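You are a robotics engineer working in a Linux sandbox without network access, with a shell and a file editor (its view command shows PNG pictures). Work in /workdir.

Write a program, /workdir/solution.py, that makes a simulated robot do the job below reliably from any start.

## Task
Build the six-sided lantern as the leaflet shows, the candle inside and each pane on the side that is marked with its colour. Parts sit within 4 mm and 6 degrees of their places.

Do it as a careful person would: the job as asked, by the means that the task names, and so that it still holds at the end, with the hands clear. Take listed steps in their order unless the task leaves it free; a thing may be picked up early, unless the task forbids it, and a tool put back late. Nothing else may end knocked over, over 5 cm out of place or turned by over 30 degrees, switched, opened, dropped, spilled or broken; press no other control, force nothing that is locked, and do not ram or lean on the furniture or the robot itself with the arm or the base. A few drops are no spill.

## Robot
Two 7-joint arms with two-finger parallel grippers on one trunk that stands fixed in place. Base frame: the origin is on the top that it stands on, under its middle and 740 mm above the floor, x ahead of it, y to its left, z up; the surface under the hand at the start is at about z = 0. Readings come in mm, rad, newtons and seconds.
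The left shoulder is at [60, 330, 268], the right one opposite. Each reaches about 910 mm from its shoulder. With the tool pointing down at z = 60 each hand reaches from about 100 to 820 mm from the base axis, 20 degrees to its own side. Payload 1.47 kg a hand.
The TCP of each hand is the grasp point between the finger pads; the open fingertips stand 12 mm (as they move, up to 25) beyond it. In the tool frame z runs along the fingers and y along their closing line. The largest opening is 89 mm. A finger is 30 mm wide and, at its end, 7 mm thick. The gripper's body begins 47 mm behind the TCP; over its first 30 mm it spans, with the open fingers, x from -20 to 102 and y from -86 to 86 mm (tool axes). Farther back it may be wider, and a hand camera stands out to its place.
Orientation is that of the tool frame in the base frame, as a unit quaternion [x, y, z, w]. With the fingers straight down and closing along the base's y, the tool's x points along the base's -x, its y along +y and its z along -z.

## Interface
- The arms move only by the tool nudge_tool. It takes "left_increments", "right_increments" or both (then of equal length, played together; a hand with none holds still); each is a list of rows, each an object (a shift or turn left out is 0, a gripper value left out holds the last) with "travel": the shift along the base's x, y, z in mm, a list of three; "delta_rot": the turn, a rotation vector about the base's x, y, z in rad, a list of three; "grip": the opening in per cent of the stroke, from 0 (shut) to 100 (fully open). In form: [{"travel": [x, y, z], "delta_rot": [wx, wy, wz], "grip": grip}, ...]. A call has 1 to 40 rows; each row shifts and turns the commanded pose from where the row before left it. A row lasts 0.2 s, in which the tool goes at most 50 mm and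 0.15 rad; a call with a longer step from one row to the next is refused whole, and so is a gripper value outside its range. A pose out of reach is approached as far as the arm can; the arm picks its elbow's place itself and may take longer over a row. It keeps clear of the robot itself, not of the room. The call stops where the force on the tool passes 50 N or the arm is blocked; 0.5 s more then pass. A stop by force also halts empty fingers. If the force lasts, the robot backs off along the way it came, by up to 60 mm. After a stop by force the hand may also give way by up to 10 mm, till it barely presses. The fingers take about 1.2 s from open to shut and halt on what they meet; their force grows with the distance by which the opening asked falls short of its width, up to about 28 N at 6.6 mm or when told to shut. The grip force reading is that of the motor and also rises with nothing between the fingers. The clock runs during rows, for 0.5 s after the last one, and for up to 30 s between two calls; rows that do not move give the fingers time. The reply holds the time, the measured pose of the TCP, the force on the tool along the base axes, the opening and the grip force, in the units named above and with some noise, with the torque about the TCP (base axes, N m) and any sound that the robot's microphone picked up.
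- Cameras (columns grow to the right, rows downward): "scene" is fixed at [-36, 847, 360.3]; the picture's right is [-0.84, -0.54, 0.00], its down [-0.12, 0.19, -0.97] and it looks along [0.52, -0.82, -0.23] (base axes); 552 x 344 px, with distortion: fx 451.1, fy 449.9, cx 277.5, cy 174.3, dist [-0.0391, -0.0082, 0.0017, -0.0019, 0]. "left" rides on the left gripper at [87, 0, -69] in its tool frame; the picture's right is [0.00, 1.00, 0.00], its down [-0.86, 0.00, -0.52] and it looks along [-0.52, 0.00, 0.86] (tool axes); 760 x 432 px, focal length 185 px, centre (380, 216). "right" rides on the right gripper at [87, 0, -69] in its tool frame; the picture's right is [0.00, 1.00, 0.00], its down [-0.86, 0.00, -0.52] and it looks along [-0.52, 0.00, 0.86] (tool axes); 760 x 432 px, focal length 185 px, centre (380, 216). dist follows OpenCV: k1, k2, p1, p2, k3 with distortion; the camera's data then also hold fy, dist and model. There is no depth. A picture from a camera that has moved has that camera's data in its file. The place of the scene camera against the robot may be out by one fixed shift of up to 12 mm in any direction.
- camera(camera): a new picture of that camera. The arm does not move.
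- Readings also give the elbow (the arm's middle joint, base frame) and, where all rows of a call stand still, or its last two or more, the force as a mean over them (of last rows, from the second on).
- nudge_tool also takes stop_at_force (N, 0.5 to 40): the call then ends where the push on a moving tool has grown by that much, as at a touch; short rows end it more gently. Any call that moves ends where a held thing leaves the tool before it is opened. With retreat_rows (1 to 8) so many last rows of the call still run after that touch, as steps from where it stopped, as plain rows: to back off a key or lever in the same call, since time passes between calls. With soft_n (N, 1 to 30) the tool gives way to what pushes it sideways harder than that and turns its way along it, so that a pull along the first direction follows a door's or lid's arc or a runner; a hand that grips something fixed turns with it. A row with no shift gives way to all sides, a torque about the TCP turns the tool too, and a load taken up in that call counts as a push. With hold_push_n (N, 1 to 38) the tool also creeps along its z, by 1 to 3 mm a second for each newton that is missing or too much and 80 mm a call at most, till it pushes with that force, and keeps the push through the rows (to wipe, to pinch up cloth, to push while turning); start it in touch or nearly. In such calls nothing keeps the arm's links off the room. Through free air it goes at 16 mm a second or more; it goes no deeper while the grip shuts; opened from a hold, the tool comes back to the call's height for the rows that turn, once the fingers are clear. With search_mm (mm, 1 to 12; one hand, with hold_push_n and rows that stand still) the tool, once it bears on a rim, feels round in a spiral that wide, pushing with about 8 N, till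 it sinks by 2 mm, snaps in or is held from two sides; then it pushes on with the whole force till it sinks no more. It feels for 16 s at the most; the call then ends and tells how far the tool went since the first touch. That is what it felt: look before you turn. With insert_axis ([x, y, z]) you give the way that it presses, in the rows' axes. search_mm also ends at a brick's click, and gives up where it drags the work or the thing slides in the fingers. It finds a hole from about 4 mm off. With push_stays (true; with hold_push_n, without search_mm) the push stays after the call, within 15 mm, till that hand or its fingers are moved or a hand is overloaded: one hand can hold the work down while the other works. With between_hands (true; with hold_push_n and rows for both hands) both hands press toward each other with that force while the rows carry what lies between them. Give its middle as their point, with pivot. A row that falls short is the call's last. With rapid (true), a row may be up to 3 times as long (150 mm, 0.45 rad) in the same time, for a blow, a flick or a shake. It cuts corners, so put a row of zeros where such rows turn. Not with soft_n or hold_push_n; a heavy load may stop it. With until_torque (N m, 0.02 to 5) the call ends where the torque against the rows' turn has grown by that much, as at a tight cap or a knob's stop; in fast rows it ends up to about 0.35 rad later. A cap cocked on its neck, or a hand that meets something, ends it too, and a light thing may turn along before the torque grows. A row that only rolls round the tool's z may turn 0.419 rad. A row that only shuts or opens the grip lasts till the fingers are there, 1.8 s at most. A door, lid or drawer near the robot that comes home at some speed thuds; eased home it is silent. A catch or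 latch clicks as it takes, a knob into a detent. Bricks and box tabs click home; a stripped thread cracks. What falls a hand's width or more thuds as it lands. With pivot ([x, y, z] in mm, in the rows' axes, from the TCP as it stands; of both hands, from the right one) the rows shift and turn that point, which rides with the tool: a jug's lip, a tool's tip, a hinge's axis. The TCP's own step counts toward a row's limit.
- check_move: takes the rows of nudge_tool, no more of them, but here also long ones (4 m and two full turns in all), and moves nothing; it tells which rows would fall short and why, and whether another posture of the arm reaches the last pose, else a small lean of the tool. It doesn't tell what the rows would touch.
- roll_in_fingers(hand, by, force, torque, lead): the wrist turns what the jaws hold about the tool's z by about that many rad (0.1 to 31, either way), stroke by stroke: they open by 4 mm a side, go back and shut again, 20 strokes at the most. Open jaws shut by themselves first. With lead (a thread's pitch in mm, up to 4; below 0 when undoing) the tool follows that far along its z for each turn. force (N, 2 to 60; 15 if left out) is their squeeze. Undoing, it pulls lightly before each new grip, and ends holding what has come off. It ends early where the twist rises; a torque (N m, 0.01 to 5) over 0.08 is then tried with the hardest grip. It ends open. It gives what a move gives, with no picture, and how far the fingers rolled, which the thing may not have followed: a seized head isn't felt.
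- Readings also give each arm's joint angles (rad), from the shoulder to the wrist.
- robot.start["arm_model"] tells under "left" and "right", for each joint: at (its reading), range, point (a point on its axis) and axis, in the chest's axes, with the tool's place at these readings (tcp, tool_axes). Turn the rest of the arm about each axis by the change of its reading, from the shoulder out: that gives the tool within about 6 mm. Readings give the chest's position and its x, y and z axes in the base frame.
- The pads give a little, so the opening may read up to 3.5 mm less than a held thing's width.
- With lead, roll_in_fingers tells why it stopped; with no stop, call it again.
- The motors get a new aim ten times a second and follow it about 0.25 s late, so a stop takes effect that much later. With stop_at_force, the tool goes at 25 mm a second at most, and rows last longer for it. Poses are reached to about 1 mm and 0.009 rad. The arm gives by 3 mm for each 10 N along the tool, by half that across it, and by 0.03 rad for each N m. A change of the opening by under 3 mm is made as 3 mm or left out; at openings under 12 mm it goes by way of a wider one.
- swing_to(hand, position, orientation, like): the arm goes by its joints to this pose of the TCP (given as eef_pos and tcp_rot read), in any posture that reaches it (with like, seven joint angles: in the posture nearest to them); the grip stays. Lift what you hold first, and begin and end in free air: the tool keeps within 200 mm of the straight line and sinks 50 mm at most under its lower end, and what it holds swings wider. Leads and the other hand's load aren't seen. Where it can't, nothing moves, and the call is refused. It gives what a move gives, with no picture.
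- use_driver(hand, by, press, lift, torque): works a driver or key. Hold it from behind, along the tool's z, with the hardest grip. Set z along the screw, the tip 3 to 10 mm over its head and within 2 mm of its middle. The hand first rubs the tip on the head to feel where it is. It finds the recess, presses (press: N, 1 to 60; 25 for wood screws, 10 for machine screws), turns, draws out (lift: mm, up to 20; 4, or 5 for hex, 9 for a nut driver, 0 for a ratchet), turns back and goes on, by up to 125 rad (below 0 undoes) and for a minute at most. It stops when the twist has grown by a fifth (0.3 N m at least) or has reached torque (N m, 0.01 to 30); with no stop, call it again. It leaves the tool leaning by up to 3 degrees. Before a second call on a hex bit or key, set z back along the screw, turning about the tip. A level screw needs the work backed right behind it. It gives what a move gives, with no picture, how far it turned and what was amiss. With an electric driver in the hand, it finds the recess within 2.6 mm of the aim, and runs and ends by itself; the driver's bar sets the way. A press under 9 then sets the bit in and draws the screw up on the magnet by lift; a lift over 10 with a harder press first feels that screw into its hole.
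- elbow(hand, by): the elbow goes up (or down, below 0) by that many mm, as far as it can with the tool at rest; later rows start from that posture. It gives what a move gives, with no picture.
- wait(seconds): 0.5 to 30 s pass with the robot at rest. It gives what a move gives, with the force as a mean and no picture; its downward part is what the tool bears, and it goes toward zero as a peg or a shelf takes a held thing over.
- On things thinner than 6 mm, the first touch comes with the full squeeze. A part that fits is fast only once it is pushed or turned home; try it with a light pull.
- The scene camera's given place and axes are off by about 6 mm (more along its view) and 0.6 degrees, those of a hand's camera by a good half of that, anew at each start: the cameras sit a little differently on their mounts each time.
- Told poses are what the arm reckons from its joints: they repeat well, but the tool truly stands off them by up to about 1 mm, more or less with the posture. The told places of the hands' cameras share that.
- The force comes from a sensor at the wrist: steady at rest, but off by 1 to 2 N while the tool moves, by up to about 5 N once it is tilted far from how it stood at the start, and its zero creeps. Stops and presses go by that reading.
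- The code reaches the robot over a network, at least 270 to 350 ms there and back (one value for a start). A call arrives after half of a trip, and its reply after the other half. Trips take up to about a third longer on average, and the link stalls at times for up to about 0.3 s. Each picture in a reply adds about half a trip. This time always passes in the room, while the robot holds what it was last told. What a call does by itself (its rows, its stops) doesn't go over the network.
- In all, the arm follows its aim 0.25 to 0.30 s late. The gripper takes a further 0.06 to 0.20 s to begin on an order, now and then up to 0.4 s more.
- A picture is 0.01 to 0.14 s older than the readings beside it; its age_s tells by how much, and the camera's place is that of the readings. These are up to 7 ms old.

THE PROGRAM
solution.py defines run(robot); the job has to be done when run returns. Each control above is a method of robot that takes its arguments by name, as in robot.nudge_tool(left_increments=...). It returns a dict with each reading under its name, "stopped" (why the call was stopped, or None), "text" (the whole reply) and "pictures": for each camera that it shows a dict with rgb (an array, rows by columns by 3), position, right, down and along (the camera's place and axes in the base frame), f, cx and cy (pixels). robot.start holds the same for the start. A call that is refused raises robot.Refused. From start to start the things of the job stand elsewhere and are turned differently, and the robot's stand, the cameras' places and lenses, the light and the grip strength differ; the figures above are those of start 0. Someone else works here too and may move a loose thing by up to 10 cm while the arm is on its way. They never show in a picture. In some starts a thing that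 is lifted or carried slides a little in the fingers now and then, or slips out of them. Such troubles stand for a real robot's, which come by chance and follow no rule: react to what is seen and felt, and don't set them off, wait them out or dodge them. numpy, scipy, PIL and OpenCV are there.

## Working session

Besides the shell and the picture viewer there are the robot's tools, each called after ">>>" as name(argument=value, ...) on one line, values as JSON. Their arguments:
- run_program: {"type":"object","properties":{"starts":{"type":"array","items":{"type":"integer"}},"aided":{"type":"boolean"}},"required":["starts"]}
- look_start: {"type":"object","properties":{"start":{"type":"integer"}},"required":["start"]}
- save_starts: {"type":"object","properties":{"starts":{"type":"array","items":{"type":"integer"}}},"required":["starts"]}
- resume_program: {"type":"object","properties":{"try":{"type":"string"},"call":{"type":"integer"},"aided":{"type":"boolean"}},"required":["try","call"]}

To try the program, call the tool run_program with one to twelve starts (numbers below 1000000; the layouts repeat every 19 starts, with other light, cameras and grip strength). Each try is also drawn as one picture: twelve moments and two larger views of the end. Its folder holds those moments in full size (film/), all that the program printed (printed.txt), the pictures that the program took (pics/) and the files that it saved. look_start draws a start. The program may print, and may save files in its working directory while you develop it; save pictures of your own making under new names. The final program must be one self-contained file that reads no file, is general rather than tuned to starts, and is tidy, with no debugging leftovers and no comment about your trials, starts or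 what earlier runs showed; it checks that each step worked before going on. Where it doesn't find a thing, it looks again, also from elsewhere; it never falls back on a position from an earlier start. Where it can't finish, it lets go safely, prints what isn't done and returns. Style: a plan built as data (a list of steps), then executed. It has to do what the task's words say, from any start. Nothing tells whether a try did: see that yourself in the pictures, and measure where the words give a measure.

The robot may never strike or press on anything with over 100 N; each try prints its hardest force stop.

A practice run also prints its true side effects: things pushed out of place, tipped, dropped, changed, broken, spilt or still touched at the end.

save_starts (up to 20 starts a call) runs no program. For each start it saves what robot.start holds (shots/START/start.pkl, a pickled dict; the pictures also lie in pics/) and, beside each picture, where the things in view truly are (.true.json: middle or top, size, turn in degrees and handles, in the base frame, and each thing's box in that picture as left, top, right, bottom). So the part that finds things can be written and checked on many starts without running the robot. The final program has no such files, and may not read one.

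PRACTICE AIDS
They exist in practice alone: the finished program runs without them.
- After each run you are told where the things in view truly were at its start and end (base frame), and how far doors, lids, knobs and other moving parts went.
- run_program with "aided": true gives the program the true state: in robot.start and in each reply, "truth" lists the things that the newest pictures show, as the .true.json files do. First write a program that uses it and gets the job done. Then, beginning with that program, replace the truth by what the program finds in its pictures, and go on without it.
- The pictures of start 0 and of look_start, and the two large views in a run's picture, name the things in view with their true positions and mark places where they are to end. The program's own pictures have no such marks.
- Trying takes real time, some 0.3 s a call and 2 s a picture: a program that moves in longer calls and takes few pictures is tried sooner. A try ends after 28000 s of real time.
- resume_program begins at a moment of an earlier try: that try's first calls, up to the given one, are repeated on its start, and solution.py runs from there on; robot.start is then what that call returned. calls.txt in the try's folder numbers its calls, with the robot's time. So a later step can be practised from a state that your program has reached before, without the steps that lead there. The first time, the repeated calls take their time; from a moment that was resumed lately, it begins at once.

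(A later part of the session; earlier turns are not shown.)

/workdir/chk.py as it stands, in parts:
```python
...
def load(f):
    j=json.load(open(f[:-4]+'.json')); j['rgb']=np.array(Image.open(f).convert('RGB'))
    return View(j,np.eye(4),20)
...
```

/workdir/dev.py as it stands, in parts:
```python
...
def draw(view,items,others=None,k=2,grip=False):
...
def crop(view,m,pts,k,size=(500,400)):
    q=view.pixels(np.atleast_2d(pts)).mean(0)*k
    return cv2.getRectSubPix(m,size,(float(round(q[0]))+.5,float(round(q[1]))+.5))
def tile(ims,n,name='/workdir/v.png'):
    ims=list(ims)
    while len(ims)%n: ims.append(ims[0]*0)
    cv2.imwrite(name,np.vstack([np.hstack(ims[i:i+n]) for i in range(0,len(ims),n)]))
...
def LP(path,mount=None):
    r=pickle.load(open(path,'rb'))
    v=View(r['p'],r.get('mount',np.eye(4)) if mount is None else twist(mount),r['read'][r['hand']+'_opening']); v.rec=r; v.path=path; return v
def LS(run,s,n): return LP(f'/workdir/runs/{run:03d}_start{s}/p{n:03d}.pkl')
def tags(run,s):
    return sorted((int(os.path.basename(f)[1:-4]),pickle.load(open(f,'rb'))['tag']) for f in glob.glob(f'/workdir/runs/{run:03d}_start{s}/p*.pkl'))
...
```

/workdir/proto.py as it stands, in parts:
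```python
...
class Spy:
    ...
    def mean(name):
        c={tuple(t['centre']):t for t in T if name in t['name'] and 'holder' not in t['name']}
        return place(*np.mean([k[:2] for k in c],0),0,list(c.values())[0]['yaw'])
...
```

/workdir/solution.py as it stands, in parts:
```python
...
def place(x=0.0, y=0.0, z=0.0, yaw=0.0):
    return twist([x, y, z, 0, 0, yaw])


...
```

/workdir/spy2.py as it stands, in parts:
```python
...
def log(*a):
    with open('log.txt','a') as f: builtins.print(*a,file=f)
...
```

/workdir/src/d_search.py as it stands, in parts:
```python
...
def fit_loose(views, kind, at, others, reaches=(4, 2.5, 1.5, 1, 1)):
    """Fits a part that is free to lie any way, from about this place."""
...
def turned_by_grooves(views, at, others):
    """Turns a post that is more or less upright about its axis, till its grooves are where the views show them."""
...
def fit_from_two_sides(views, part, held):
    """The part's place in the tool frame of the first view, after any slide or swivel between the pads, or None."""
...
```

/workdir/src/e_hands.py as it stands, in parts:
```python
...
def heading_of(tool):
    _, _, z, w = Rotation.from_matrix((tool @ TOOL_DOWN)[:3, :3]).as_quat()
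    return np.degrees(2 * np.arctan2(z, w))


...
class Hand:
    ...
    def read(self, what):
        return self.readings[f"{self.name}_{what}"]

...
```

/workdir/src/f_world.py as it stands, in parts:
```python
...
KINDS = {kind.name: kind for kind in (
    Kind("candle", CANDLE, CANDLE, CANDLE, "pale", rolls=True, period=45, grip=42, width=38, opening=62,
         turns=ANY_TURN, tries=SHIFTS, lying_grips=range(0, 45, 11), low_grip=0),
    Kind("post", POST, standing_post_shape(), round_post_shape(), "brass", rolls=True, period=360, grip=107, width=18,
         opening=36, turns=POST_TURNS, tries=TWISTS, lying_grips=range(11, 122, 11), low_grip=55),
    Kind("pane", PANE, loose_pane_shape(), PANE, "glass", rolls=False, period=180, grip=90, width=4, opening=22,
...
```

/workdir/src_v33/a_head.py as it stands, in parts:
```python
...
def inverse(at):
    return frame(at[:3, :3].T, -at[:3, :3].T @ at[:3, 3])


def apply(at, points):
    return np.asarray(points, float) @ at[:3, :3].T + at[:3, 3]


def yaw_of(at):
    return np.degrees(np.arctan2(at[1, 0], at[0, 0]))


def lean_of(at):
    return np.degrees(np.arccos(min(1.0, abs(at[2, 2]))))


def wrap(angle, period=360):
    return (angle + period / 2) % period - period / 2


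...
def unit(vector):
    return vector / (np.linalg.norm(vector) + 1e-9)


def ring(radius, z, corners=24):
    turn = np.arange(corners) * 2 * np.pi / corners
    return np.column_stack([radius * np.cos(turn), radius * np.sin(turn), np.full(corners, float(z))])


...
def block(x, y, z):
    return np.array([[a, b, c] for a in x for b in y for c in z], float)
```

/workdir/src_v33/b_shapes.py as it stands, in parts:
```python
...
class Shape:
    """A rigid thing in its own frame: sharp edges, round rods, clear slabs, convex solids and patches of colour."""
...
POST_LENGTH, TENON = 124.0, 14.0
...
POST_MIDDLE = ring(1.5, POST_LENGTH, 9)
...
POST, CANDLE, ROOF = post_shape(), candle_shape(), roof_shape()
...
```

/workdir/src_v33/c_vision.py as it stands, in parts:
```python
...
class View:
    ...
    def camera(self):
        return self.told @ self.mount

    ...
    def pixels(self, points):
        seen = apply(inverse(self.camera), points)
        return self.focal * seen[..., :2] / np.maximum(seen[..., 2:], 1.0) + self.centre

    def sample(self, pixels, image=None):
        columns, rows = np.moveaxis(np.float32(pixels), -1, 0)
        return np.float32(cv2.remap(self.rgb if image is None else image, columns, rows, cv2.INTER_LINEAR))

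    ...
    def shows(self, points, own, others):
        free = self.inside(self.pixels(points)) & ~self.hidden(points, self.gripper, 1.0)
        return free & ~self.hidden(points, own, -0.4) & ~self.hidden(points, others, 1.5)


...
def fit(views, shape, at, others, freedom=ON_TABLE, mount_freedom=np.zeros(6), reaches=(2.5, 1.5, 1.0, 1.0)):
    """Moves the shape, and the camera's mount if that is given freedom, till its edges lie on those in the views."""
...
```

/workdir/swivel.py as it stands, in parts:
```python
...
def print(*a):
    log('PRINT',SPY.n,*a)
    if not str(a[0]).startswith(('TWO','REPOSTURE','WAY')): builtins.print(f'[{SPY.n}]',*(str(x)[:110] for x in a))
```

>>> run_program(starts=[106,110,111,112], aided=true)

```text
start 106: the program ran to its end; ended at 2295 s after 1036 calls; force stops 0; side effects: none; picture: runs/058_start106/film.png
truly, at the start (base frame, mm): lantern plinth middle [206.0, -37.0, 11.0], turned 73.0 degrees; lantern post middle [289.0, 243.0, 70.0], turned -82.0 degrees; lantern post middle [297.0, 188.0, 70.0], turned -82.0 degrees; lantern post middle [305.0, 134.0, 70.0], turned -82.0 degrees; lantern post middle [348.0, 252.0, 70.0], turned -82.0 degrees; lantern post middle [356.0, 197.0, 70.0], turned -82.0 degrees; lantern post middle [364.0, 143.0, 70.0], turned -82.0 degrees; orange pane middle [269.0, -251.0, 62.0], turned -76.0 degrees; green pane middle [323.0, -238.0, 62.0], turned -76.0 degrees; blue pane middle [290.0, -332.0, 62.0], turned -76.0 degrees; orange pane middle [397.0, -305.0, 62.0], turned -76.0 degrees; green pane middle [373.0, -225.0, 62.0], turned -76.0 degrees; blue pane middle [343.0, -319.0, 62.0], turned -76.0 degrees; flameless votive middle [405.0, 43.0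, 34.0], turned -82.0 degrees; lantern roof middle [535.0, 220.0, 51.0], turned 3.0 degrees; leaflet middle [580.0, -199.0, 133.0], turned -95.0 degrees
truly, at the end (base frame, mm): lantern plinth middle [206.0, -37.0, 11.0], turned 73.0 degrees; lantern post middle [165.0, 7.0, 70.0], turned 134.0 degrees; lantern post middle [397.0, 45.0, 62.0], turned -14.0 degrees; lantern post middle [305.0, 134.0, 70.0], turned -82.0 degrees; lantern post middle [348.0, 252.0, 70.0], turned -82.0 degrees; lantern post middle [356.0, 197.0, 70.0], turned -82.0 degrees; lantern post middle [364.0, 143.0, 70.0], turned -82.0 degrees; orange pane middle [269.0, -251.0, 62.0], turned -76.0 degrees; green pane middle [323.0, -238.0, 62.0], turned -76.0 degrees; blue pane middle [290.0, -332.0, 62.0], turned -76.0 degrees; orange pane middle [397.0, -305.0, 62.0], turned -76.0 degrees; green pane middle [373.0, -225.0, 62.0], turned -76.0 degrees; blue pane middle [343.0, -319.0, 62.0], turned -76.0 degrees; flameless votive middle [206.0, -37.0, 42.0], turned -121.0 degrees; lantern roof middle [535.0, 220.0, 51.0], turned 3.0 degrees; leaflet middle [580.0, -199.0, 133.0], turned -95.0 degrees
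[64] JAM candle 13.4
[77] JAM candle 13.6
[157] stopped follow<travel<offer<put<fetch stopped in row 8 (left hand): the held thing left the tool; the comman [289.2, -57.9, 286.2]
[157] SOUND ['heard: thud']
[157] post: the left arm did not get there (stopped in row 8 (left hand): the held thing left the tool; the commande
[173] FOUND ('table', '[366. -84.   9.] err [ 2.3  1.  -0.1] lean 90.0/90 yaw 7/7') 
[186] post: the right arm cannot swing there (it found no way there; nothing moved)
[204] FOUND ('table', '[408. -82.   9.] err [ 2.4  0.3 -0.1] lean 90.0/90 yaw -25/155') 
[251] JAM post 14.5
[264] JAM post 15.0
[281] JAM post 14.7
[294] JAM post 16.0
[303] JAM post 13.1
[325] JAM post 14.8
[336] JAM post 15.3
[371] JAM post 14.6
[381] JAM post 14.8
[405] JAM post 15.7
[418] JAM post 16.0
[437] JAM post 16.3
[454] JAM post None
[466] JAM post None
[500] JAM post 14.2
[511] JAM post 15.1
[533] JAM post 14.5
[554] JAM post None
[579] JAM post None
[593] JAM post None
[617] JAM post 15.5
[626] JAM post 15.1
[627] post: it does not go into its place
[648] JAM post 12.5
[658] JAM post 12.5
[678] JAM post 14.2
[687] JAM post 14.8
[706] JAM post 12.9
[734] JAM post 13.4
[747] JAM post 13.7
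[767] JAM post 14.8
[780] JAM post 13.3
[789] JAM post 13.8
[820] JAM post 15.4
[829] JAM post 13.7
[857] JAM post 14.4
[870] JAM post 14.6
[883] JAM post 15.5
[896] JAM post 14.2
[909] JAM post 14.9
[955] JAM post 15.2
[966] JAM post 13.7
[987] JAM post 15.2
[996] JAM post 14.9
[1014] JAM post 15.9
[1033] FOUND ('table', '[398.  44.  62.] err [ 0.7 -0.6  0.2] lean 0.2/0 yaw -8/-14') 
[1033] Stopped: no post can be got into its place.
[1035] Not done: post, post, post, post, post, blue pane, green pane, orange pane, blue pane, green pane, orange pane
time 2294.8 cpu 222

start 110: the program ran to its end; ended at 1330 s after 630 calls; force stops 0; side effects: none; picture: runs/058_start110/film.png
truly, at the start (base frame, mm): lantern plinth middle [200.0, -16.0, 11.0], turned -12.0 degrees; lantern post middle [306.0, 285.0, 70.0], turned -122.0 degrees; lantern post middle [277.0, 239.0, 70.0], turned -122.0 degrees; lantern post middle [248.0, 192.0, 70.0], turned -122.0 degrees; lantern post middle [357.0, 254.0, 70.0], turned -122.0 degrees; lantern post middle [328.0, 207.0, 70.0], turned -122.0 degrees; lantern post middle [299.0, 160.0, 70.0], turned -122.0 degrees; orange pane middle [223.0, -163.0, 62.0], turned -120.0 degrees; green pane middle [271.0, -190.0, 62.0], turned -120.0 degrees; blue pane middle [181.0, -236.0, 62.0], turned -120.0 degrees; orange pane middle [277.0, -291.0, 62.0], turned -120.0 degrees; green pane middle [315.0, -216.0, 62.0], turned -120.0 degrees; blue pane middle [229.0, -263.0, 62.0], turned -120.0 degrees; flameless votive middle [389.0, 9.0, 34.0], turned 44.0 degrees; lantern roof middle [520.0, 326.0, 51.0], turned 45.0 degrees; post holder middle [302.0, 223.0, 11.0], turned -122.0 degrees
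truly, at the end (base frame, mm): lantern plinth middle [200.0, -16.0, 11.0], turned -12.0 degrees; lantern post middle [160.0, -61.0, 70.0], turned -132.0 degrees; lantern post middle [219.0, -73.0, 70.0], turned -72.0 degrees; lantern post middle [259.0, -28.0, 70.0], turned -12.0 degrees; lantern post middle [240.0, 29.0, 70.0], turned 48.0 degrees; orange pane middle [250.0, 1.0, 76.0], turned -72.0 degrees; green pane middle [190.0, -67.0, 76.0], turned 169.0 degrees; blue pane middle [239.0, -50.0, 76.0], turned -132.0 degrees; lantern roof middle [201.0, -17.0, 173.0], turned -12.0 degrees; post holder middle [302.0, 223.0, 11.0], turned -122.0 degrees; pane holder middle [248.0, -226.0, 12.0], turned -120.0 degrees; leaflet middle [657.0, -35.0, 133.0], turned -88.0 degrees
[36] LOST candle 0.21 76 watch<close_in<take<fetch
[392] JAM pane 11.4
[393] JAM pane 11.3
[435] JAM pane 109.7
[444] JAM pane 109.8
[630] The lantern is built.
time 1329.5 cpu 74

start 111: the program ran to its end; ended at 1444 s after 679 calls; force stops 0; side effects: none; picture: runs/058_start111/film.png
truly, at the start (base frame, mm): lantern plinth middle [290.0, 22.0, 11.0], turned 19.0 degrees; lantern post middle [271.0, 306.0, 70.0], turned -105.0 degrees; lantern post middle [257.0, 253.0, 70.0], turned -105.0 degrees; lantern post middle [243.0, 200.0, 70.0], turned -105.0 degrees; lantern post middle [329.0, 291.0, 70.0], turned -105.0 degrees; lantern post middle [315.0, 237.0, 70.0], turned -105.0 degrees; lantern post middle [301.0, 184.0, 70.0], turned -105.0 degrees; orange pane middle [188.0, -142.0, 62.0], turned -114.0 degrees; green pane middle [238.0, -164.0, 62.0], turned -114.0 degrees; blue pane middle [154.0, -218.0, 62.0], turned -114.0 degrees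; orange pane middle [254.0, -264.0, 62.0], turned -114.0 degrees; green pane middle [285.0, -186.0, 62.0], turned -114.0 degrees; blue pane middle [204.0, -241.0, 62.0], turned -114.0 degrees; flameless votive middle [459.0, 84.0, 34.0], turned 147.0 degrees; lantern roof middle [506.0, 301.0, 51.0], turned 92.0 degrees; leaflet middle [629.0, -50.0, 133.0], turned -90.0 degrees
truly, at the end (base frame, mm): lantern plinth middle [290.0, 22.0, 11.0], turned 19.0 degrees; lantern post middle [234.0, 2.0, 70.0], turned -161.0 degrees; lantern post middle [245.0, 61.0, 70.0], turned 139.0 degrees; lantern post middle [279.0, -37.0, 70.0], turned -101.0 degrees; lantern post middle [347.0, 41.0, 70.0], turned 19.0 degrees; lantern post middle [302.0, 80.0, 70.0], turned 79.0 degrees; lantern post middle [335.0, -17.0, 70.0], turned -41.0 degrees; green pane middle [307.0, -27.0, 76.0], turned -161.0 degrees; blue pane middle [341.0, 12.0, 76.0], turned -102.0 degrees; blue pane middle [239.0, 31.0, 76.0], turned -100.0 degrees; lantern roof middle [291.0, 22.0, 173.0], turned 19.0 degrees; post holder middle [286.0, 245.0, 11.0], turned -105.0 degrees; pane holder middle [219.0, -202.0, 12.0], turned -114.0 degrees; leaflet middle [629.0, -50.0, 133.0], turned -90.0 degrees
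[210] JAM post 14.4
[223] JAM post 15.1
[287] JAM post None
[297] JAM post None
[411] JAM pane 110.8
[423] JAM pane 109.9
[473] JAM pane 108.6
[539] JAM pane 105.1
[552] JAM pane 105.4
[602] JAM pane 109.3
[612] JAM pane 110.1
[679] The lantern is built.
time 1444.1 cpu 79

start 112: the program ran to its end; ended at 1535 s after 718 calls; force stops 0; side effects: none; picture: runs/058_start112/film.png
truly, at the start (base frame, mm): lantern plinth middle [366.0, 42.0, 11.0], turned -26.0 degrees; lantern post middle [257.0, 358.0, 70.0], turned -103.0 degrees; lantern post middle [245.0, 304.0, 70.0], turned -103.0 degrees; lantern post middle [232.0, 250.0, 70.0], turned -103.0 degrees; lantern post middle [316.0, 344.0, 70.0], turned -103.0 degrees; lantern post middle [303.0, 290.0, 70.0], turned -103.0 degrees; lantern post middle [291.0, 237.0, 70.0], turned -103.0 degrees; orange pane middle [354.0, -127.0, 62.0], turned -93.0 degrees; green pane middle [408.0, -129.0, 62.0], turned -93.0 degrees; blue pane middle [350.0, -211.0, 62.0], turned -93.0 degrees; orange pane middle [460.0, -216.0, 62.0], turned -93.0 degrees; green pane middle [460.0, -132.0, 62.0], turned -93.0 degrees; blue pane middle [405.0, -213.0, 62.0], turned -93.0 degrees; flameless votive middle [221.0, 164.0, 34.0], turned -90.0 degrees; lantern roof middle [493.0, 341.0, 51.0], turned -30.0 degrees; pane holder middle [405.0, -171.0, 12.0], turned -93.0 degrees
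truly, at the end (base frame, mm): lantern plinth middle [367.0, 42.0, 11.0], turned -26.0 degrees; lantern post middle [370.0, -18.0, 70.0], turned -86.0 degrees; lantern post middle [313.0, 68.0, 70.0], turned 153.0 degrees; lantern post middle [316.0, 8.0, 70.0], turned -146.0 degrees; lantern post middle [420.0, 15.0, 70.0], turned -26.0 degrees; lantern post middle [363.0, 102.0, 70.0], turned 95.0 degrees; lantern post middle [416.0, 75.0, 70.0], turned 33.0 degrees; orange pane middle [314.0, 38.0, 76.0], turned -86.0 degrees; green pane middle [343.0, -5.0, 76.0], turned 153.0 degrees; blue pane middle [395.0, -2.0, 76.0], turned -147.0 degrees; orange pane middle [418.0, 44.0, 76.0], turned -86.0 degrees; green pane middle [389.0, 89.0, 76.0], turned 154.0 degrees; blue pane middle [337.0, 85.0, 76.0], turned -146.0 degrees; lantern roof middle [367.0, 40.0, 173.0], turned -86.0 degrees; pane holder middle [404.0, -171.0, 12.0], turned -92.0 degrees; post holder middle [274.0, 297.0, 11.0], turned -103.0 degrees
[251] JAM post None
[261] JAM post None
[302] stopped follow<travel<offer<put<fetch stopped in row 24 (left hand): the held thing left the tool; the comma [414.4, 185.8, 279.0]
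[302] SOUND ['heard: thud']
[302] post: the left arm did not get there (stopped in row 24 (left hand): the held thing left the tool; the command
[317] FOUND ('table', '[475. 174.   9.] err [-0.5  0.3 -0.1] lean 90.0/90 yaw -146/34') 
[395] JAM pane 110.7
[408] JAM pane 110.0
[538] JAM pane 108.2
[551] JAM pane 108.2
[643] JAM pane 109.0
[656] JAM pane 109.2
[718] The lantern is built.
time 1535.0 cpu 108
```

```bash
cd /workdir && cat > t74.py <<'EOF'
exec(open('dev.py').read())
run,s,a,b=map(int,sys.argv[1:5])
for n,tag in tags(run,s):
    if not a<=n<=b: continue
    v=LS(run,s,n); r=v.rec; st=r['state']
    if st['part'] is None: continue
    known=st['as_taken']; c=apply(v.tool@known,[0,0,62]); T=[t for t in r['truth'] if t['name'].endswith('post') and np.linalg.norm(c-t['centre'])<40]
    if T:
        t=min(T,key=lambda t:np.linalg.norm(c-t['centre'])); h=v.tool@st['held']
        print(n,tag[:14],'z%.0f'%v.tool[2,3],'turn %.0f'%heading_of(inverse(known)),'held yaw %.0f lean %.1f'%(yaw_of(h),lean_of(h)),'true %.0f %.0f'%(t['yaw'],t['tilt']),'err',(apply(h,[0,0,62])-t['centre']).round(1),'open',r['read'][r['hand']+'_opening'])
EOF
python3 t74.py 58 106 205 470; awk -F'[][ ]' '($2>=204 && $2<=345 || $1=="PRINT" && $2>=204 && $2<=345)' runs/058_start106/log.txt | grep -v "track\|NOT\|locate" | cut -c1-150
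```

```text
219 pass_over<fetc z249 turn -52 held yaw -38 lean 0.2 true 92 0 err [ 2.3 -0.6  0.3] open 17.6
243 watch<offer<pu z280 turn 30 held yaw 73 lean 0.2 true -20 0 err [ 1.3 -2.5 -1. ] open 17.6
247 watch<offer<pu z136 turn 30 held yaw 73 lean 0.3 true -31 0 err [ 1.1 -2.8  1. ] open 17.6
254 watch<offer<pu z280 turn 30 held yaw 73 lean 0.1 true -32 1 err [ 1.  -2.4  0.7] open 17.6
258 watch<offer<pu z137 turn 30 held yaw 73 lean 0.2 true -31 1 err [ 0.4 -2.3  1.4] open 17.6
269 inspect<put<fe z310 turn 30 held yaw 160 lean 0.1 true 57 2 err [ 2.9 -0.4  1.4] open 17.6
274 watch<offer<pu z280 turn 30 held yaw 73 lean 0.2 true -20 1 err [-0.1 -2.3  0.7] open 17.6
278 watch<offer<pu z135 turn 30 held yaw 73 lean 0.1 true -32 1 err [ 0.3 -3.2  1.8] open 17.6
284 watch<offer<pu z279 turn 30 held yaw 73 lean 0.2 true -30 0 err [ 0.4 -2.7  2.4] open 17.6
288 watch<offer<pu z136 turn 30 held yaw 73 lean 0.1 true -29 0 err [ 0.6 -3.1  1.3] open 17.6
297 watch<offer<pu z280 turn 30 held yaw 73 lean 0.0 true -30 2 err [ 0.5 -3.6  1.2] open 17.6
301 watch<offer<pu z136 turn 30 held yaw 73 lean 0.1 true -31 2 err [ 1.3 -4.4  1. ] open 17.6
306 watch<offer<pu z280 turn 30 held yaw 77 lean 0.1 true -19 2 err [ 1.4 -3.2  0.7] open 17.6
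310 inspect<watch< z310 turn 30 held yaw 153 lean 0.2 true 56 2 err [ 4.  -0.7  0.5] open 17.6
315 watch<offer<pu z280 turn 30 held yaw 77 lean 0.2 true -16 0 err [ 0.2 -1.9  0.8] open 17.6
319 watch<offer<pu z136 turn 30 held yaw 77 lean 0.1 true -28 0 err [ 1.  -2.1  2.1] open 17.6
328 watch<offer<pu z280 turn 30 held yaw 69 lean 0.2 true -36 1 err [ 0.3 -3.1  1.5] open 17.6
332 watch<offer<pu z136 turn 30 held yaw 69 lean 0.2 true -28 1 err [ 0.5 -2.9  1.4] open 17.6
341 inspect<put<fe z310 turn 30 held yaw 160 lean 0.4 true 57 3 err [ 2.9 -0.2  2. ] open 17.6
346 watch<offer<pu z280 turn 30 held yaw 73 lean 0.1 true -20 2 err [ 0.2 -2.9  0.6] open 17.6
352 watch<offer<pu z135 turn 30 held yaw 73 lean 0.1 true -31 2 err [ 0.8 -2.8  1.6] open 17.6
356 inspect<watch< z310 turn 30 held yaw 161 lean 0.2 true 56 2 err [ 2.6 -0.4  1.7] open 17.6
361 watch<offer<pu z280 turn 30 held yaw 73 lean 0.1 true -21 1 err [ 0.6 -2.5  1.5] open 17.6
365 watch<offer<pu z136 turn 30 held yaw 73 lean 0.2 true -33 1 err [ 1.  -2.4  1.2] open 17.6
374 watch<offer<pu z280 turn 30 held yaw 81 lean 0.2 true -23 2 err [ 1.4 -2.4  0.9] open 17.6
378 watch<offer<pu z136 turn 30 held yaw 81 lean 0.2 true -24 2 err [ 0.7 -2.8  1.3] open 17.6
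384 watch<offer<pu z280 turn 30 held yaw 65 lean 0.2 true -36 3 err [ 0.5 -3.2  2.1] open 17.6
388 watch<offer<pu z138 turn 30 held yaw 65 lean 0.1 true -33 3 err [ 0.9 -2.5  0.2] open 17.6
392 inspect<watch< z310 turn 30 held yaw 154 lean 0.1 true 57 3 err [ 2.2 -0.9  0.5] open 17.6
397 watch<offer<pu z280 turn 30 held yaw 65 lean 0.3 true -29 0 err [ 0.5 -2.2  2.1] open 17.6
401 watch<offer<pu z136 turn 30 held yaw 65 lean 0.1 true -41 0 err [ 0.3 -2.5  1.4] open 17.6
408 watch<offer<pu z279 turn 30 held yaw 73 lean 0.2 true -24 1 err [ 0.8 -2.6  2.1] open 17.6
412 watch<offer<pu z136 turn 30 held yaw 73 lean 0.2 true -35 2 err [ 0.6 -3.1  2. ] open 17.6
421 watch<offer<pu z280 turn 30 held yaw 73 lean 0.2 true -24 2 err [ 1.  -3.3  2. ] open 17.6
425 inspect<watch< z309 turn 30 held yaw 153 lean 0.1 true 56 2 err [ 2.8 -0.3  2.1] open 17.6
430 watch<offer<pu z280 turn 30 held yaw 73 lean 0.2 true -21 1 err [ 0.4 -2.4  1.1] open 17.6
434 watch<offer<pu z136 turn 30 held yaw 73 lean 0.2 true -34 1 err [ 0.5 -2.7  2.7] open 17.6
442 inspect<put<fe z309 turn 30 held yaw 154 lean 0.3 true 57 1 err [ 3.2 -0.7  3.1] open 17.6
447 watch<offer<pu z281 turn 30 held yaw 73 lean 0.1 true -21 2 err [ -1.7  15.8 -27.8] open 17.6
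451 watch<offer<pu z165 turn 30 held yaw 73 lean 0.2 true -23 3 err [ -1.4  15.3 -27. ] open 17.6
457 watch<offer<pu z280 turn 30 held yaw 77 lean 0.3 true -19 3 err [ -2.5  16.  -27.7] open 17.6
461 watch<offer<pu z165 turn 30 held yaw 77 lean 0.3 true -19 2 err [ -3.1  15.4 -26.9] open 17.6
469 watch<offer<pu z279 turn 30 held yaw 69 lean 0.2 true -26 3 err [ -1.2  15.6 -27.4] open 17.6
[204 442s] search post holder {'near': True} 326.8 192.6 0.0 y98.3 l0.0 0.76
PRINT 204 FOUND ('table', '[408. -82.   9.] err [ 2.4  0.3 -0.1] lean 90.0/90 yaw -25/155') 
PRINT 206 WAY pass right cost 300 lean 0
[206 467s] POST right turn -52 lean 90 r 422 wrist 30 30 cost 300
[208 470s]   stray True s0.93 n86 [408. -82.   9.] err [ 2.3  0.1 -0.1] lean 90.0/90 yaw -25/155
[210 473s]   stray True s0.87 n84 [408. -82.   9.] err [ 2.4 -0.  -0.1] lean 90.0/90 yaw -25/155
[214 482s]   close True opening 17.6 miss [ 0.7  0.2 -0.6 -0.  -0.2  0.2] force [-0.6, 0.0, 0.4]
PRINT 226 TWO SIDES post s0.31 [ 0.1  0.  -1.5 -0.1 -0.4 -0. ] [419.  58. 254.] err [ 2.1 -0.3 -1.2] lean 0.5/0 yaw -38/92
PRINT 228 WAY seat left cost 25 lean 10
[228 520s] POST left turn 30 lean 10 r 449 wrist 73 73 cost 25
[230 522s]   stray True s0.62 n65 [419.  58. 254.] err [ 2.1  0.1 -0.5] lean 0.6/0 yaw -175/92
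[232 524s]   stray True s0.62 n66 [419.  58. 255.] err [ 2.1  0.1 -0.4] lean 0.5/0 yaw -175/92
[237 534s]   close True opening 17.6 miss [-0.1  0.   0.2  0.1  0.2 -0.1] force [-0.2, 1.1, 0.1]
[243 550s]   in hand [ 0.3 -0.2  2.3 -0.1 -0.1 10.7] s0.61
[247 557s]   in hand [ 0.3 -0.   2.4 -0.2 -0.1 11.7] s0.63
PRINT 251 JAM post 14.5
[251 565s]   short 14.5 miss [ -1.1  -1.3 -14.5  -0.   -0.3   0. ]
[254 569s]   in hand [ 0.4  0.3  2.2 -0.  -0.2 10.7] s0.59
[258 576s]   in hand [ 0.5  0.4  2.2  0.  -0.2 10. ] s0.62
PRINT 264 JAM post 15.0
[264 587s]   short 15.0 miss [ -0.6  -0.8 -15.1  -0.2   0.1   0.3]
PRINT 272 TWO SIDES post s0.21 [ 2.6  2.5  2.3  1.5 -2.5  0. ] [420.  54. 267.] err [ 2.8 -1.   1.2] lean 2.8/2 yaw 150/57
[272 607s]   in hand [ 0.  -0.6  1.1 -0.1  0.1  9.7] s0.57
[274 616s]   in hand [ 0.3 -0.6  1.1  0.   0.  11.7] s0.65
[278 622s]   in hand [ 0.6 -0.4  1.   0.1 -0.1  9.9] s0.63
PRINT 281 JAM post 14.7
[281 629s]   short 14.7 miss [ -0.1  -0.5 -14.8   0.2   0.   -0.3]
[284 633s]   in hand [ 0.5 -0.5  0.9 -0.  -0.1  9.3] s0.62
[288 640s]   in hand [ 0.6 -0.5  0.9  0.  -0.1  9.9] s0.65
PRINT 294 JAM post 16.0
[294 651s]   short 16.0 miss [ -0.   -0.5 -16.1  -0.1   0.    0. ]
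[297 655s]   in hand [ 3.5  1.4  0.8  0.9 -1.8 10.2] s0.65
[301 661s]   in hand [-2.5 -2.5 -0.4 -1.   1.6  2.8] s0.64
PRINT 303 JAM post 13.1
[303 667s]   short 13.1 miss [  0.3  -1.1 -13.3   0.2   0.1   0.2]
[306 671s]   in hand [ 4.9  2.   0.9  1.2 -2.7 13.6] s0.60
PRINT 313 TWO SIDES post s0.25 [ 5.8  4.5  3.1  2.8 -4.5  0. ] [420.  54. 267.] err [ 2.7 -0.4  1.5] lean 2.5/2 yaw 150/56
[313 690s]   in hand [ 0.5 -0.4  0.3 -0.  -0.1 10.9] s0.65
[315 697s]   in hand [ 0.7 -0.6  0.3 -0.1 -0.1 11.1] s0.68
[319 704s]   in hand [ 1.9  0.3  0.5  0.3 -0.9 12.1] s0.71
PRINT 325 JAM post 14.8
[325 715s]   short 14.8 miss [  0.9  -0.7 -14.9   0.4  -0.3  -0.4]
[328 719s]   in hand [ 2.2  0.5  0.2  0.5 -1.   3.8] s0.61
[332 726s]   in hand [ 2.7  0.9  0.3  0.6 -1.4 10.2] s0.70
PRINT 336 JAM post 15.3
[336 735s]   short 15.3 miss [  0.4  -0.9 -15.4  -0.3  -0.3  -0.1]
PRINT 344 TWO SIDES post s0.28 [10.3  6.7  2.9  4.6 -8.3 -0. ] [421.  54. 267.] err [ 2.5 -0.9  0.8] lean 4.5/3 yaw 150/57
[344 755s]   in hand [ 0.1 -0.4  2.8  0.2  0.1  7.3] s0.59
```

```bash
cd /workdir && sed -n '/^NOTCHES\|^POST_MIDDLE/,+1p' solution.py; sed -n '/def note_stray/,/def read_colours/p' solution.py; cat > t75.py <<'EOF'
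exec(open('dev.py').read())
ims=[]
N=[n for n,t in tags(58,106) if 219<n<=247 or n in(269,272)]
print(N)
for n in N:
    v=LS(58,106,n); T=[t for t in v.rec['truth'] if t['name'].endswith('post') and t['centre'][2]>80][0]
    at=place(*T['centre'],T['yaw'])@place(z=-62); k=6 if n!=272 else 4
    m=draw(v,[],k=k); m=crop(v,m,[apply(at,[0,0,110 if n!=272 else 62])],k,(300,420)); cv2.putText(m,str(n),(3,20),0,0.7,(0,0,255),2); ims.append(m)
tile(ims,5)
EOF
python3 t75.py
```

```text
POST_MIDDLE = ring(1.5, POST_LENGTH, 9)
NOTCHES = [apply(place(yaw=yaw), block([5, 5.8, 6.5], [-1, 0, 1], [POST_LENGTH])) for yaw in (120, -120, 60, -60)]
    def note_stray(self, part, views, at):
        part.views, points, others = views, part.kind.rough.filling, self.shape(without=part)
        at = levelled(views, part.kind.rough, at, others)
        if part.kind.name == "post" and lean_of(at) < 60:
            at = turned_by_grooves(views, at, others)
        lifted = [raised(at, by) for by in np.arange(0, 6, 0.5)]
        sunk = [-min(others.clearance(apply(at, points)).min(), apply(at, points)[:, 2].min(), 0) for at in lifted]
        part.move_to(self.ground, lifted[np.argmin(sunk + 0.1 * np.arange(len(sunk)))])

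    def track_stray(self, view, part):
        """Brings a stray part's place up to date with one more view, and tells whether that shows it."""
        views, others = part.views[-5:] + [view], self.shape(without=part)
        at = fit_loose(views, part.kind, part.at, others, reaches=(2.5, 1.5, 1, 1)).at
        self.note_stray(part, views, at)
        return fit([view], part.kind.rough, at, others, np.ones(6), reaches=(1.5, 1)).share > 0.4

    def read_grooves(self, view):
        """A post stands in its slot either way round; the notches in its top tell which."""
        for post in self.parts:
            if post.kind.name == "post" and post.thing is post.home.thing:
                if view.shows(apply(post.at, np.vstack(NOTCHES)), Shape(), self.shape(without=post)).all():
                    post.evidence += notch_contrast(view, post.at)
                if post.evidence < 0:
                    post.local, post.evidence = post.local @ place(yaw=180), -post.evidence
                    post.home = post.home._replace(local=post.home.local @ place(yaw=180))

    def read_colours(self, views):
[222, 224, 226, 230, 232, 243, 247, 269]
```

View /workdir/v.png

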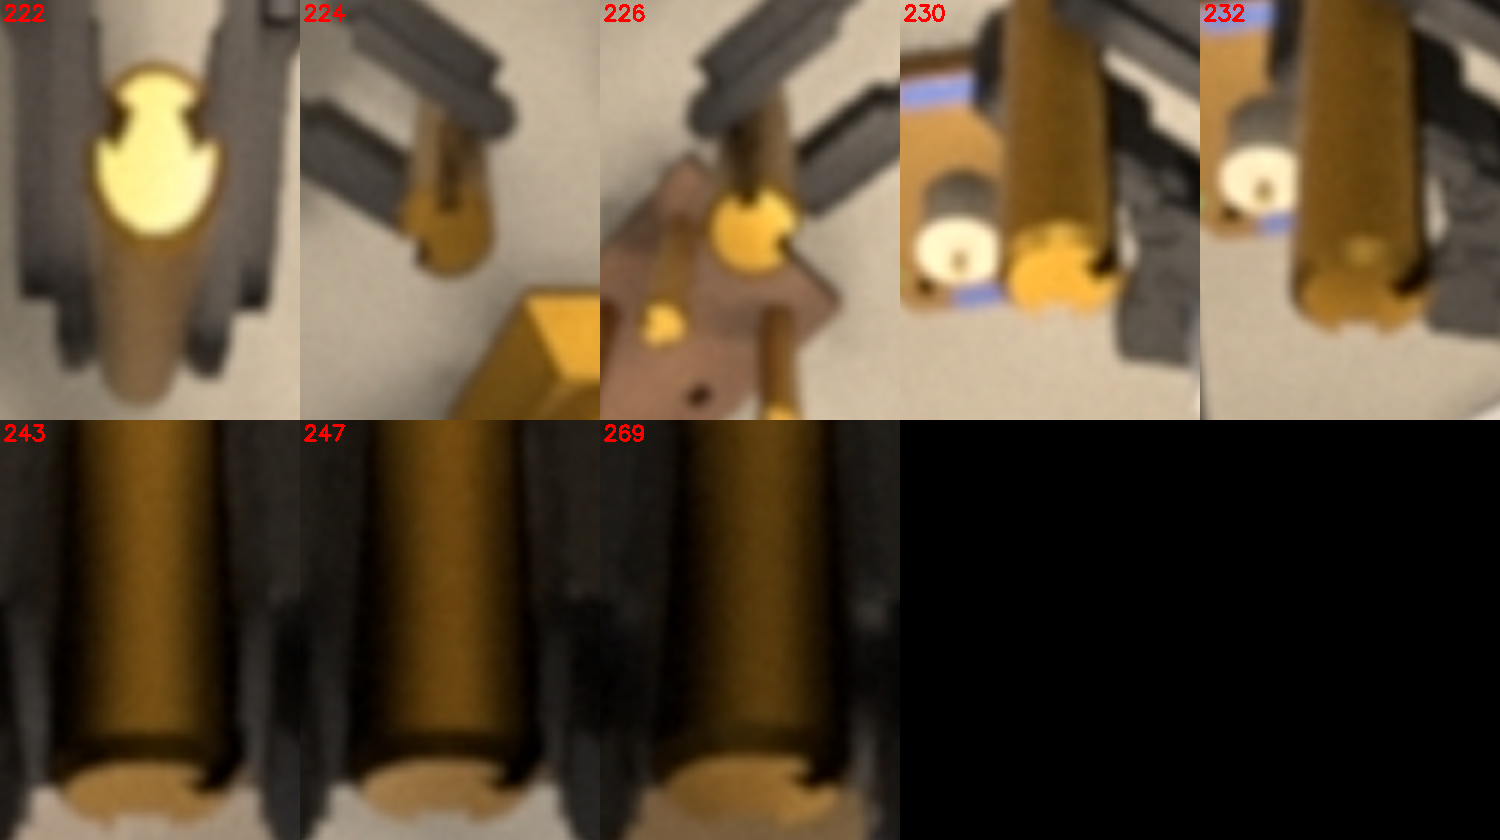

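```bash
cd /workdir && cat > t76.py <<'EOF'
# sets of views of upright stray posts (hand-overs and on the table), with the state before the closer looks
exec(open('dev.py').read())
S=[]
for d in sorted(glob.glob('/workdir/runs/0[2-5]*_start*')):
    F=sorted(glob.glob(d+'/p*.pkl'),key=lambda f:int(os.path.basename(f)[1:-4])); R=[]
    for f in F:
        r=pickle.load(open(f,'rb')); R.append((f,r['tag'],r['hand'],r.get('state'),r.get('truth')))
    for k,(f,tag,hand,st,tr) in enumerate(R):
        if st and st.get('part') is not None and tag.startswith('pass_over') and st['parts'][st['part']][0]=='post' and 'held' in st:
            grp=R[k:k+4]
            if len(grp)==4 and all(g[1]==tag and g[2]!=hand for g in grp[1:]):
                more=[]
                for g in R[k+4:k+6]:
                    if g[1].startswith('close_in'): more.append(g[0])
                T=[t for g in grp for t in g[4] or [] if t['name'].endswith('post') and t['centre'][2]>150]
                if T: S.append(dict(files=[g[0] for g in grp],more=more,held=st['held'],truth=T[-1]))
out=[]
class P: colour=None; kind=KINDS['post']
for s in S:
    V=[LP(f) for f in s['files']]; h=fit_from_two_sides(V,P,s['held'])
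    if h is None: continue
    s['at']=V[0].tool@h; out.append(s)
pickle.dump(out,open('passes.pkl','wb')); print(len(S),len(out))
EOF
OMP_NUM_THREADS=1 timeout 570 python3 t76.py; cat > t77.py <<'EOF'
exec(open('dev.py').read())
S=pickle.load(open('passes.pkl','rb'))
for s in S:
    V=[LP(f) for f in s['files']]; M=[LP(f) for f in s['more']]; o=V[0].gripper; e=[]
    for views in (V,V+M[:1],V+M):
        at=fit_loose(views,KINDS['post'],s['at'],o,reaches=(2.5,1.5,1,1)).at
        e.append(wrap(yaw_of(turned_by_grooves(views,at,o))-s['truth']['yaw']))
    print(s['files'][0][14:],'lean %.0f'%lean_of(s['at']),np.round(e))
EOF
OMP_NUM_THREADS=1 timeout 500 python3 t77.py | paste - - | column -t
```

```text
42 42bash: column: command not found
```

```bash
cd /workdir && OMP_NUM_THREADS=1 timeout 500 python3 t77.py | paste - - 
```

```text
024_start0/p148.pkl lean 1 [-0. -0. -0.]	024_start0/p237.pkl lean 1 [-2. -2. -2.]
024_start0/p350.pkl lean 0 [0. 0. 0.]	024_start4/p207.pkl lean 2 [-0. -0. -0.]
024_start7/p108.pkl lean 0 [-26. -26. -26.]	025_start1/p263.pkl lean 0 [-116. -116. -116.]
025_start5/p241.pkl lean 2 [2. 2. 2.]	025_start6/p103.pkl lean 1 [3. 3. 3.]
025_start8/p122.pkl lean 36 [2. 2. 2.]	025_start9/p159.pkl lean 3 [3. 3. 3.]
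028_start1/p218.pkl lean 0 [2. 2. 2.]	028_start10/p165.pkl lean 1 [-28. -28. -28.]
028_start12/p339.pkl lean 2 [-0. -0. -0.]	028_start2/p313.pkl lean 0 [-2. -2. -2.]
028_start2/p461.pkl lean 0 [1. 1. 1.]	028_start8/p120.pkl lean 1 [2. 2. 2.]
028_start9/p244.pkl lean 0 [1. 1. 1.]	034_start36/p279.pkl lean 1 [94. 95. -1.]
035_start39/p217.pkl lean 0 [1. 1. 2.]	035_start40/p222.pkl lean 1 [1. 0. 0.]
035_start40/p342.pkl lean 0 [ 0. -1. -2.]	035_start41/p127.pkl lean 0 [3. 1. 1.]
035_start42/p593.pkl lean 5 [0. 2. 3.]	035_start42/p649.pkl lean 1 [-1. -2. -1.]
035_start43/p175.pkl lean 0 [ 1.  0. -0.]	035_start43/p321.pkl lean 1 [0. 0. 1.]
035_start45/p346.pkl lean 0 [0. 0. 0.]	035_start46/p105.pkl lean 0 [-1. -0.  0.]
035_start47/p196.pkl lean 0 [1. 0. 1.]	036_start49/p351.pkl lean 0 [1. 1. 0.]
036_start50/p242.pkl lean 0 [-1.  0.  1.]	036_start53/p195.pkl lean 3 [-1. -2. -2.]
036_start54/p200.pkl lean 0 [-1. -1. -2.]	036_start54/p406.pkl lean 1 [-2. -1. -1.]
036_start55/p128.pkl lean 1 [ 1. -1. -0.]	036_start55/p272.pkl lean 0 [-1. -1. -1.]
036_start56/p166.pkl lean 0 [0. 0. 0.]	036_start56/p340.pkl lean 3 [ 0. -0. -0.]
039_start70/p225.pkl lean 1 [-94.  -0.   0.]	057_start106/p191.pkl lean 1 [93. 93. 94.]
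058_start106/p219.pkl lean 1 [94. 93. 93.]	058_start112/p333.pkl lean 0 [-1. -1. -1.]
```

```bash
cd /workdir && cat > t78.py <<'EOF'
exec(open('dev.py').read())
YAWS=np.arange(0,360,4)
def notch_match(view, at, span=2.0, sig=0.25, w=1.5, radii=(4.8,5.6,6.4), half=14, rest=28):
    shifts = block(np.linspace(-span,span,9), np.linspace(-span,span,9), [0])
    points = np.vstack([POST_MIDDLE] + [ring(radius, POST_LENGTH, len(YAWS)) for radius in radii])
    tones = np.log(view.sample(view.pixels(apply(at, shifts[:, None] + points))) + 8)
    change = np.linalg.norm(tones[:, 9:] - tones[:, :9].mean(1, keepdims=True), axis=2)
    change = np.tanh(change / sig).reshape(len(shifts), len(radii), -1).mean(1)
    off = abs(abs(wrap(YAWS[:, None] - YAWS)) - 120)
    return (change @ ((off < half) / (off < half).sum(0) - w * (off > rest) / (off > rest).sum(0))).max(0)
def read(views,at,others,least=0.5,**k):
    above = [view for view in views if view.shows(apply(at, POST_MIDDLE), Shape(), others).all()
             and unit(apply(inverse(at), view.camera[:3, 3]) - [0, 0, POST_LENGTH])[2] > least]
    m=sum(notch_match(v,at,**k) for v in above)+0*YAWS
    b=m.argmax(); second=m[abs(wrap(YAWS-YAWS[b]))>40].max()
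    return at@place(yaw=YAWS[b]),(m[b]-second)/max(1,len(above))
if __name__=='__main__':
    print(ring(1,0,8)[:2])
    S=pickle.load(open('passes.pkl','rb')); C=[]
    for s in S:
        V=[LP(f) for f in s['files']]; M=[LP(f) for f in s['more']]; o=V[0].gripper
        for views in (V,V+M):
            C.append((s,views,fit_loose(views,KINDS['post'],s['at'],o,reaches=(2.5,1.5,1,1)).at,o))
    for k in (dict(),dict(w=1),dict(w=2.5),dict(sig=0.4),dict(sig=0.4,w=2.5),dict(span=3),dict(span=3,w=2.5,sig=0.4)):
        E=[]
        for s,views,at,o in C:
            a,g=read(views,at,o,**k); b=fit(views, POST, a, o, np.array([1, 1, 1, 1, 1, 5])).at
            E.append((wrap(yaw_of(a)-s['truth']['yaw']),wrap(yaw_of(b)-s['truth']['yaw']),g))
        E=np.array(E); bad=abs(E[:,1])>8
        print(k,'bad',bad.sum(),'rms %.1f %.1f'%tuple(np.sqrt((E[~bad,:2]**2).mean(0))),'margin min %.2f median %.2f'%(E[~bad,2].min(),np.median(E[~bad,2])),[(C[i][0]['files'][0][14:-4],int(E[i,1])) for i in np.where(bad)[0] if i%2==0])
EOF
OMP_NUM_THREADS=1 timeout 570 python3 t78.py
```

```text
[[1.   0.   0.  ]
 [0.71 0.71 0.  ]]
{} bad 2 rms 3.3 1.4 margin min 0.04 median 0.15 []
{'w': 1} bad 2 rms 3.5 1.4 margin min 0.01 median 0.11 []
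{'w': 2.5} bad 2 rms 3.2 1.5 margin min 0.01 median 0.22 []
{'sig': 0.4} bad 2 rms 3.0 1.4 margin min 0.06 median 0.20 []
{'sig': 0.4, 'w': 2.5} bad 1 rms 3.0 1.4 margin min 0.01 median 0.29 []
{'span': 3} bad 2 rms 3.1 1.4 margin min 0.00 median 0.11 [('035_start42/p649', 92), ('058_start112/p333', 88)]
{'span': 3, 'w': 2.5, 'sig': 0.4} bad 2 rms 2.6 1.4 margin min 0.05 median 0.23 [('035_start42/p649', 92)]
```

```bash
cd /workdir && cat > t79.py <<'EOF'
__name__='x'
exec(open('t78.py').read())
S=pickle.load(open('passes.pkl','rb')); C=[]
for s in S:
    V=[LP(f) for f in s['files']]; M=[LP(f) for f in s['more']]; o=V[0].gripper
    for views in ([V,V+M[:1],V+M] if M else [V]):
        C.append((s,views,fit_loose(views,KINDS['post'],s['at'],o,reaches=(2.5,1.5,1,1)).at,o))
for k in (dict(sig=0.4,w=2.5),dict(sig=0.6,w=2.5),dict(sig=0.6,w=2),dict(sig=0.6,w=4),dict(sig=0.4,w=2.5,span=1.5),dict(sig=0.6,w=2.5,span=1.5),dict(sig=0.5,w=2.5,radii=(5,5.8,6.5)),dict(sig=0.5,w=2.5,radii=(5,6)),dict(sig=0.5,w=2.5,half=18),dict(sig=0.5,w=2.5,least=0.6)):
    E=[]
    for s,views,at,o in C:
        a,g=read(views,at,o,**k); E.append((wrap(yaw_of(a)-s['truth']['yaw']),g))
    E=np.array(E); bad=abs(E[:,0])>15
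    print(k,'bad',bad.sum(),'/',len(E),'rms %.1f'%np.sqrt((E[~bad,0]**2).mean()),'margin',np.sort(E[~bad,1])[:4],'median %.2f'%np.median(E[~bad,1]),[(C[i][0]['files'][0][14:-4],len(C[i][1]),int(E[i,0])) for i in np.where(bad)[0]])
k=dict(sig=0.5,w=2.5); ims=[]
E=[(read(views,at,o,**k)[1]*(1 if abs(wrap(yaw_of(read(views,at,o,**k)[0])-s['truth']['yaw']))<15 else -1),i) for i,(s,views,at,o) in enumerate(C) if len(views)==6]
for g,i in sorted(E)[:3]:
    s,views,at,o=C[i]; at=at@place(yaw=s['truth']['yaw']-yaw_of(at)); print(s['files'][0],g)
    for v in views[1:]:
        m=draw(v,[(POST,at)],k=6); m=crop(v,m,[apply(at,[0,0,124])],6,(260,240)); ims.append(m)
        r=notch_match(v,at,**k); cv2.putText(m,'%d %.2f/%.2f'%(wrap(YAWS[r.argmax()]),r.max(),r[0]),(3,20),0,0.6,(0,0,255),2)
tile(ims,5)
EOF
OMP_NUM_THREADS=1 timeout 570 python3 t79.py
```

```text
{'sig': 0.4, 'w': 2.5} bad 1 / 92 rms 2.9 margin [0.01 0.05 0.07 0.08] median 0.31 [('057_start106/p191', 6, 94)]
{'sig': 0.6, 'w': 2.5} bad 1 / 92 rms 2.7 margin [0.05 0.05 0.05 0.06] median 0.33 [('057_start106/p191', 6, 94)]
{'sig': 0.6, 'w': 2} bad 1 / 92 rms 3.0 margin [0.03 0.05 0.05 0.06] median 0.28 [('057_start106/p191', 6, 94)]
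{'sig': 0.6, 'w': 4} bad 0 / 92 rms 2.7 margin [0.01 0.06 0.07 0.07] median 0.48 []
{'sig': 0.4, 'w': 2.5, 'span': 1.5} bad 4 / 92 rms 2.8 margin [0.01 0.11 0.12 0.13] median 0.37 [('057_start106/p191', 5, 94), ('057_start106/p191', 6, 90), ('058_start106/p219', 5, 93), ('058_start106/p219', 6, 89)]
{'sig': 0.6, 'w': 2.5, 'span': 1.5} bad 4 / 92 rms 3.0 margin [0.04 0.11 0.11 0.14] median 0.39 [('057_start106/p191', 5, 94), ('057_start106/p191', 6, 90), ('058_start106/p219', 5, 93), ('058_start106/p219', 6, 89)]
{'sig': 0.5, 'w': 2.5, 'radii': (5, 5.8, 6.5)} bad 1 / 92 rms 3.1 margin [0.04 0.05 0.06 0.06] median 0.31 [('057_start106/p191', 6, 94)]
{'sig': 0.5, 'w': 2.5, 'radii': (5, 6)} bad 0 / 92 rms 2.7 margin [0.01 0.04 0.06 0.07] median 0.34 []
{'sig': 0.5, 'w': 2.5, 'half': 18} bad 1 / 92 rms 2.6 margin [0.03 0.05 0.07 0.07] median 0.33 [('057_start106/p191', 6, 94)]
{'sig': 0.5, 'w': 2.5, 'least': 0.6} bad 1 / 92 rms 2.6 margin [0.04 0.06 0.07 0.08] median 0.33 [('057_start106/p191', 6, 94)]
/workdir/runs/057_start106/p191.pkl -0.020561290677592537
/workdir/runs/058_start106/p219.pkl 0.037605730596087
/workdir/runs/035_start42/p649.pkl 0.06966323009322553
```

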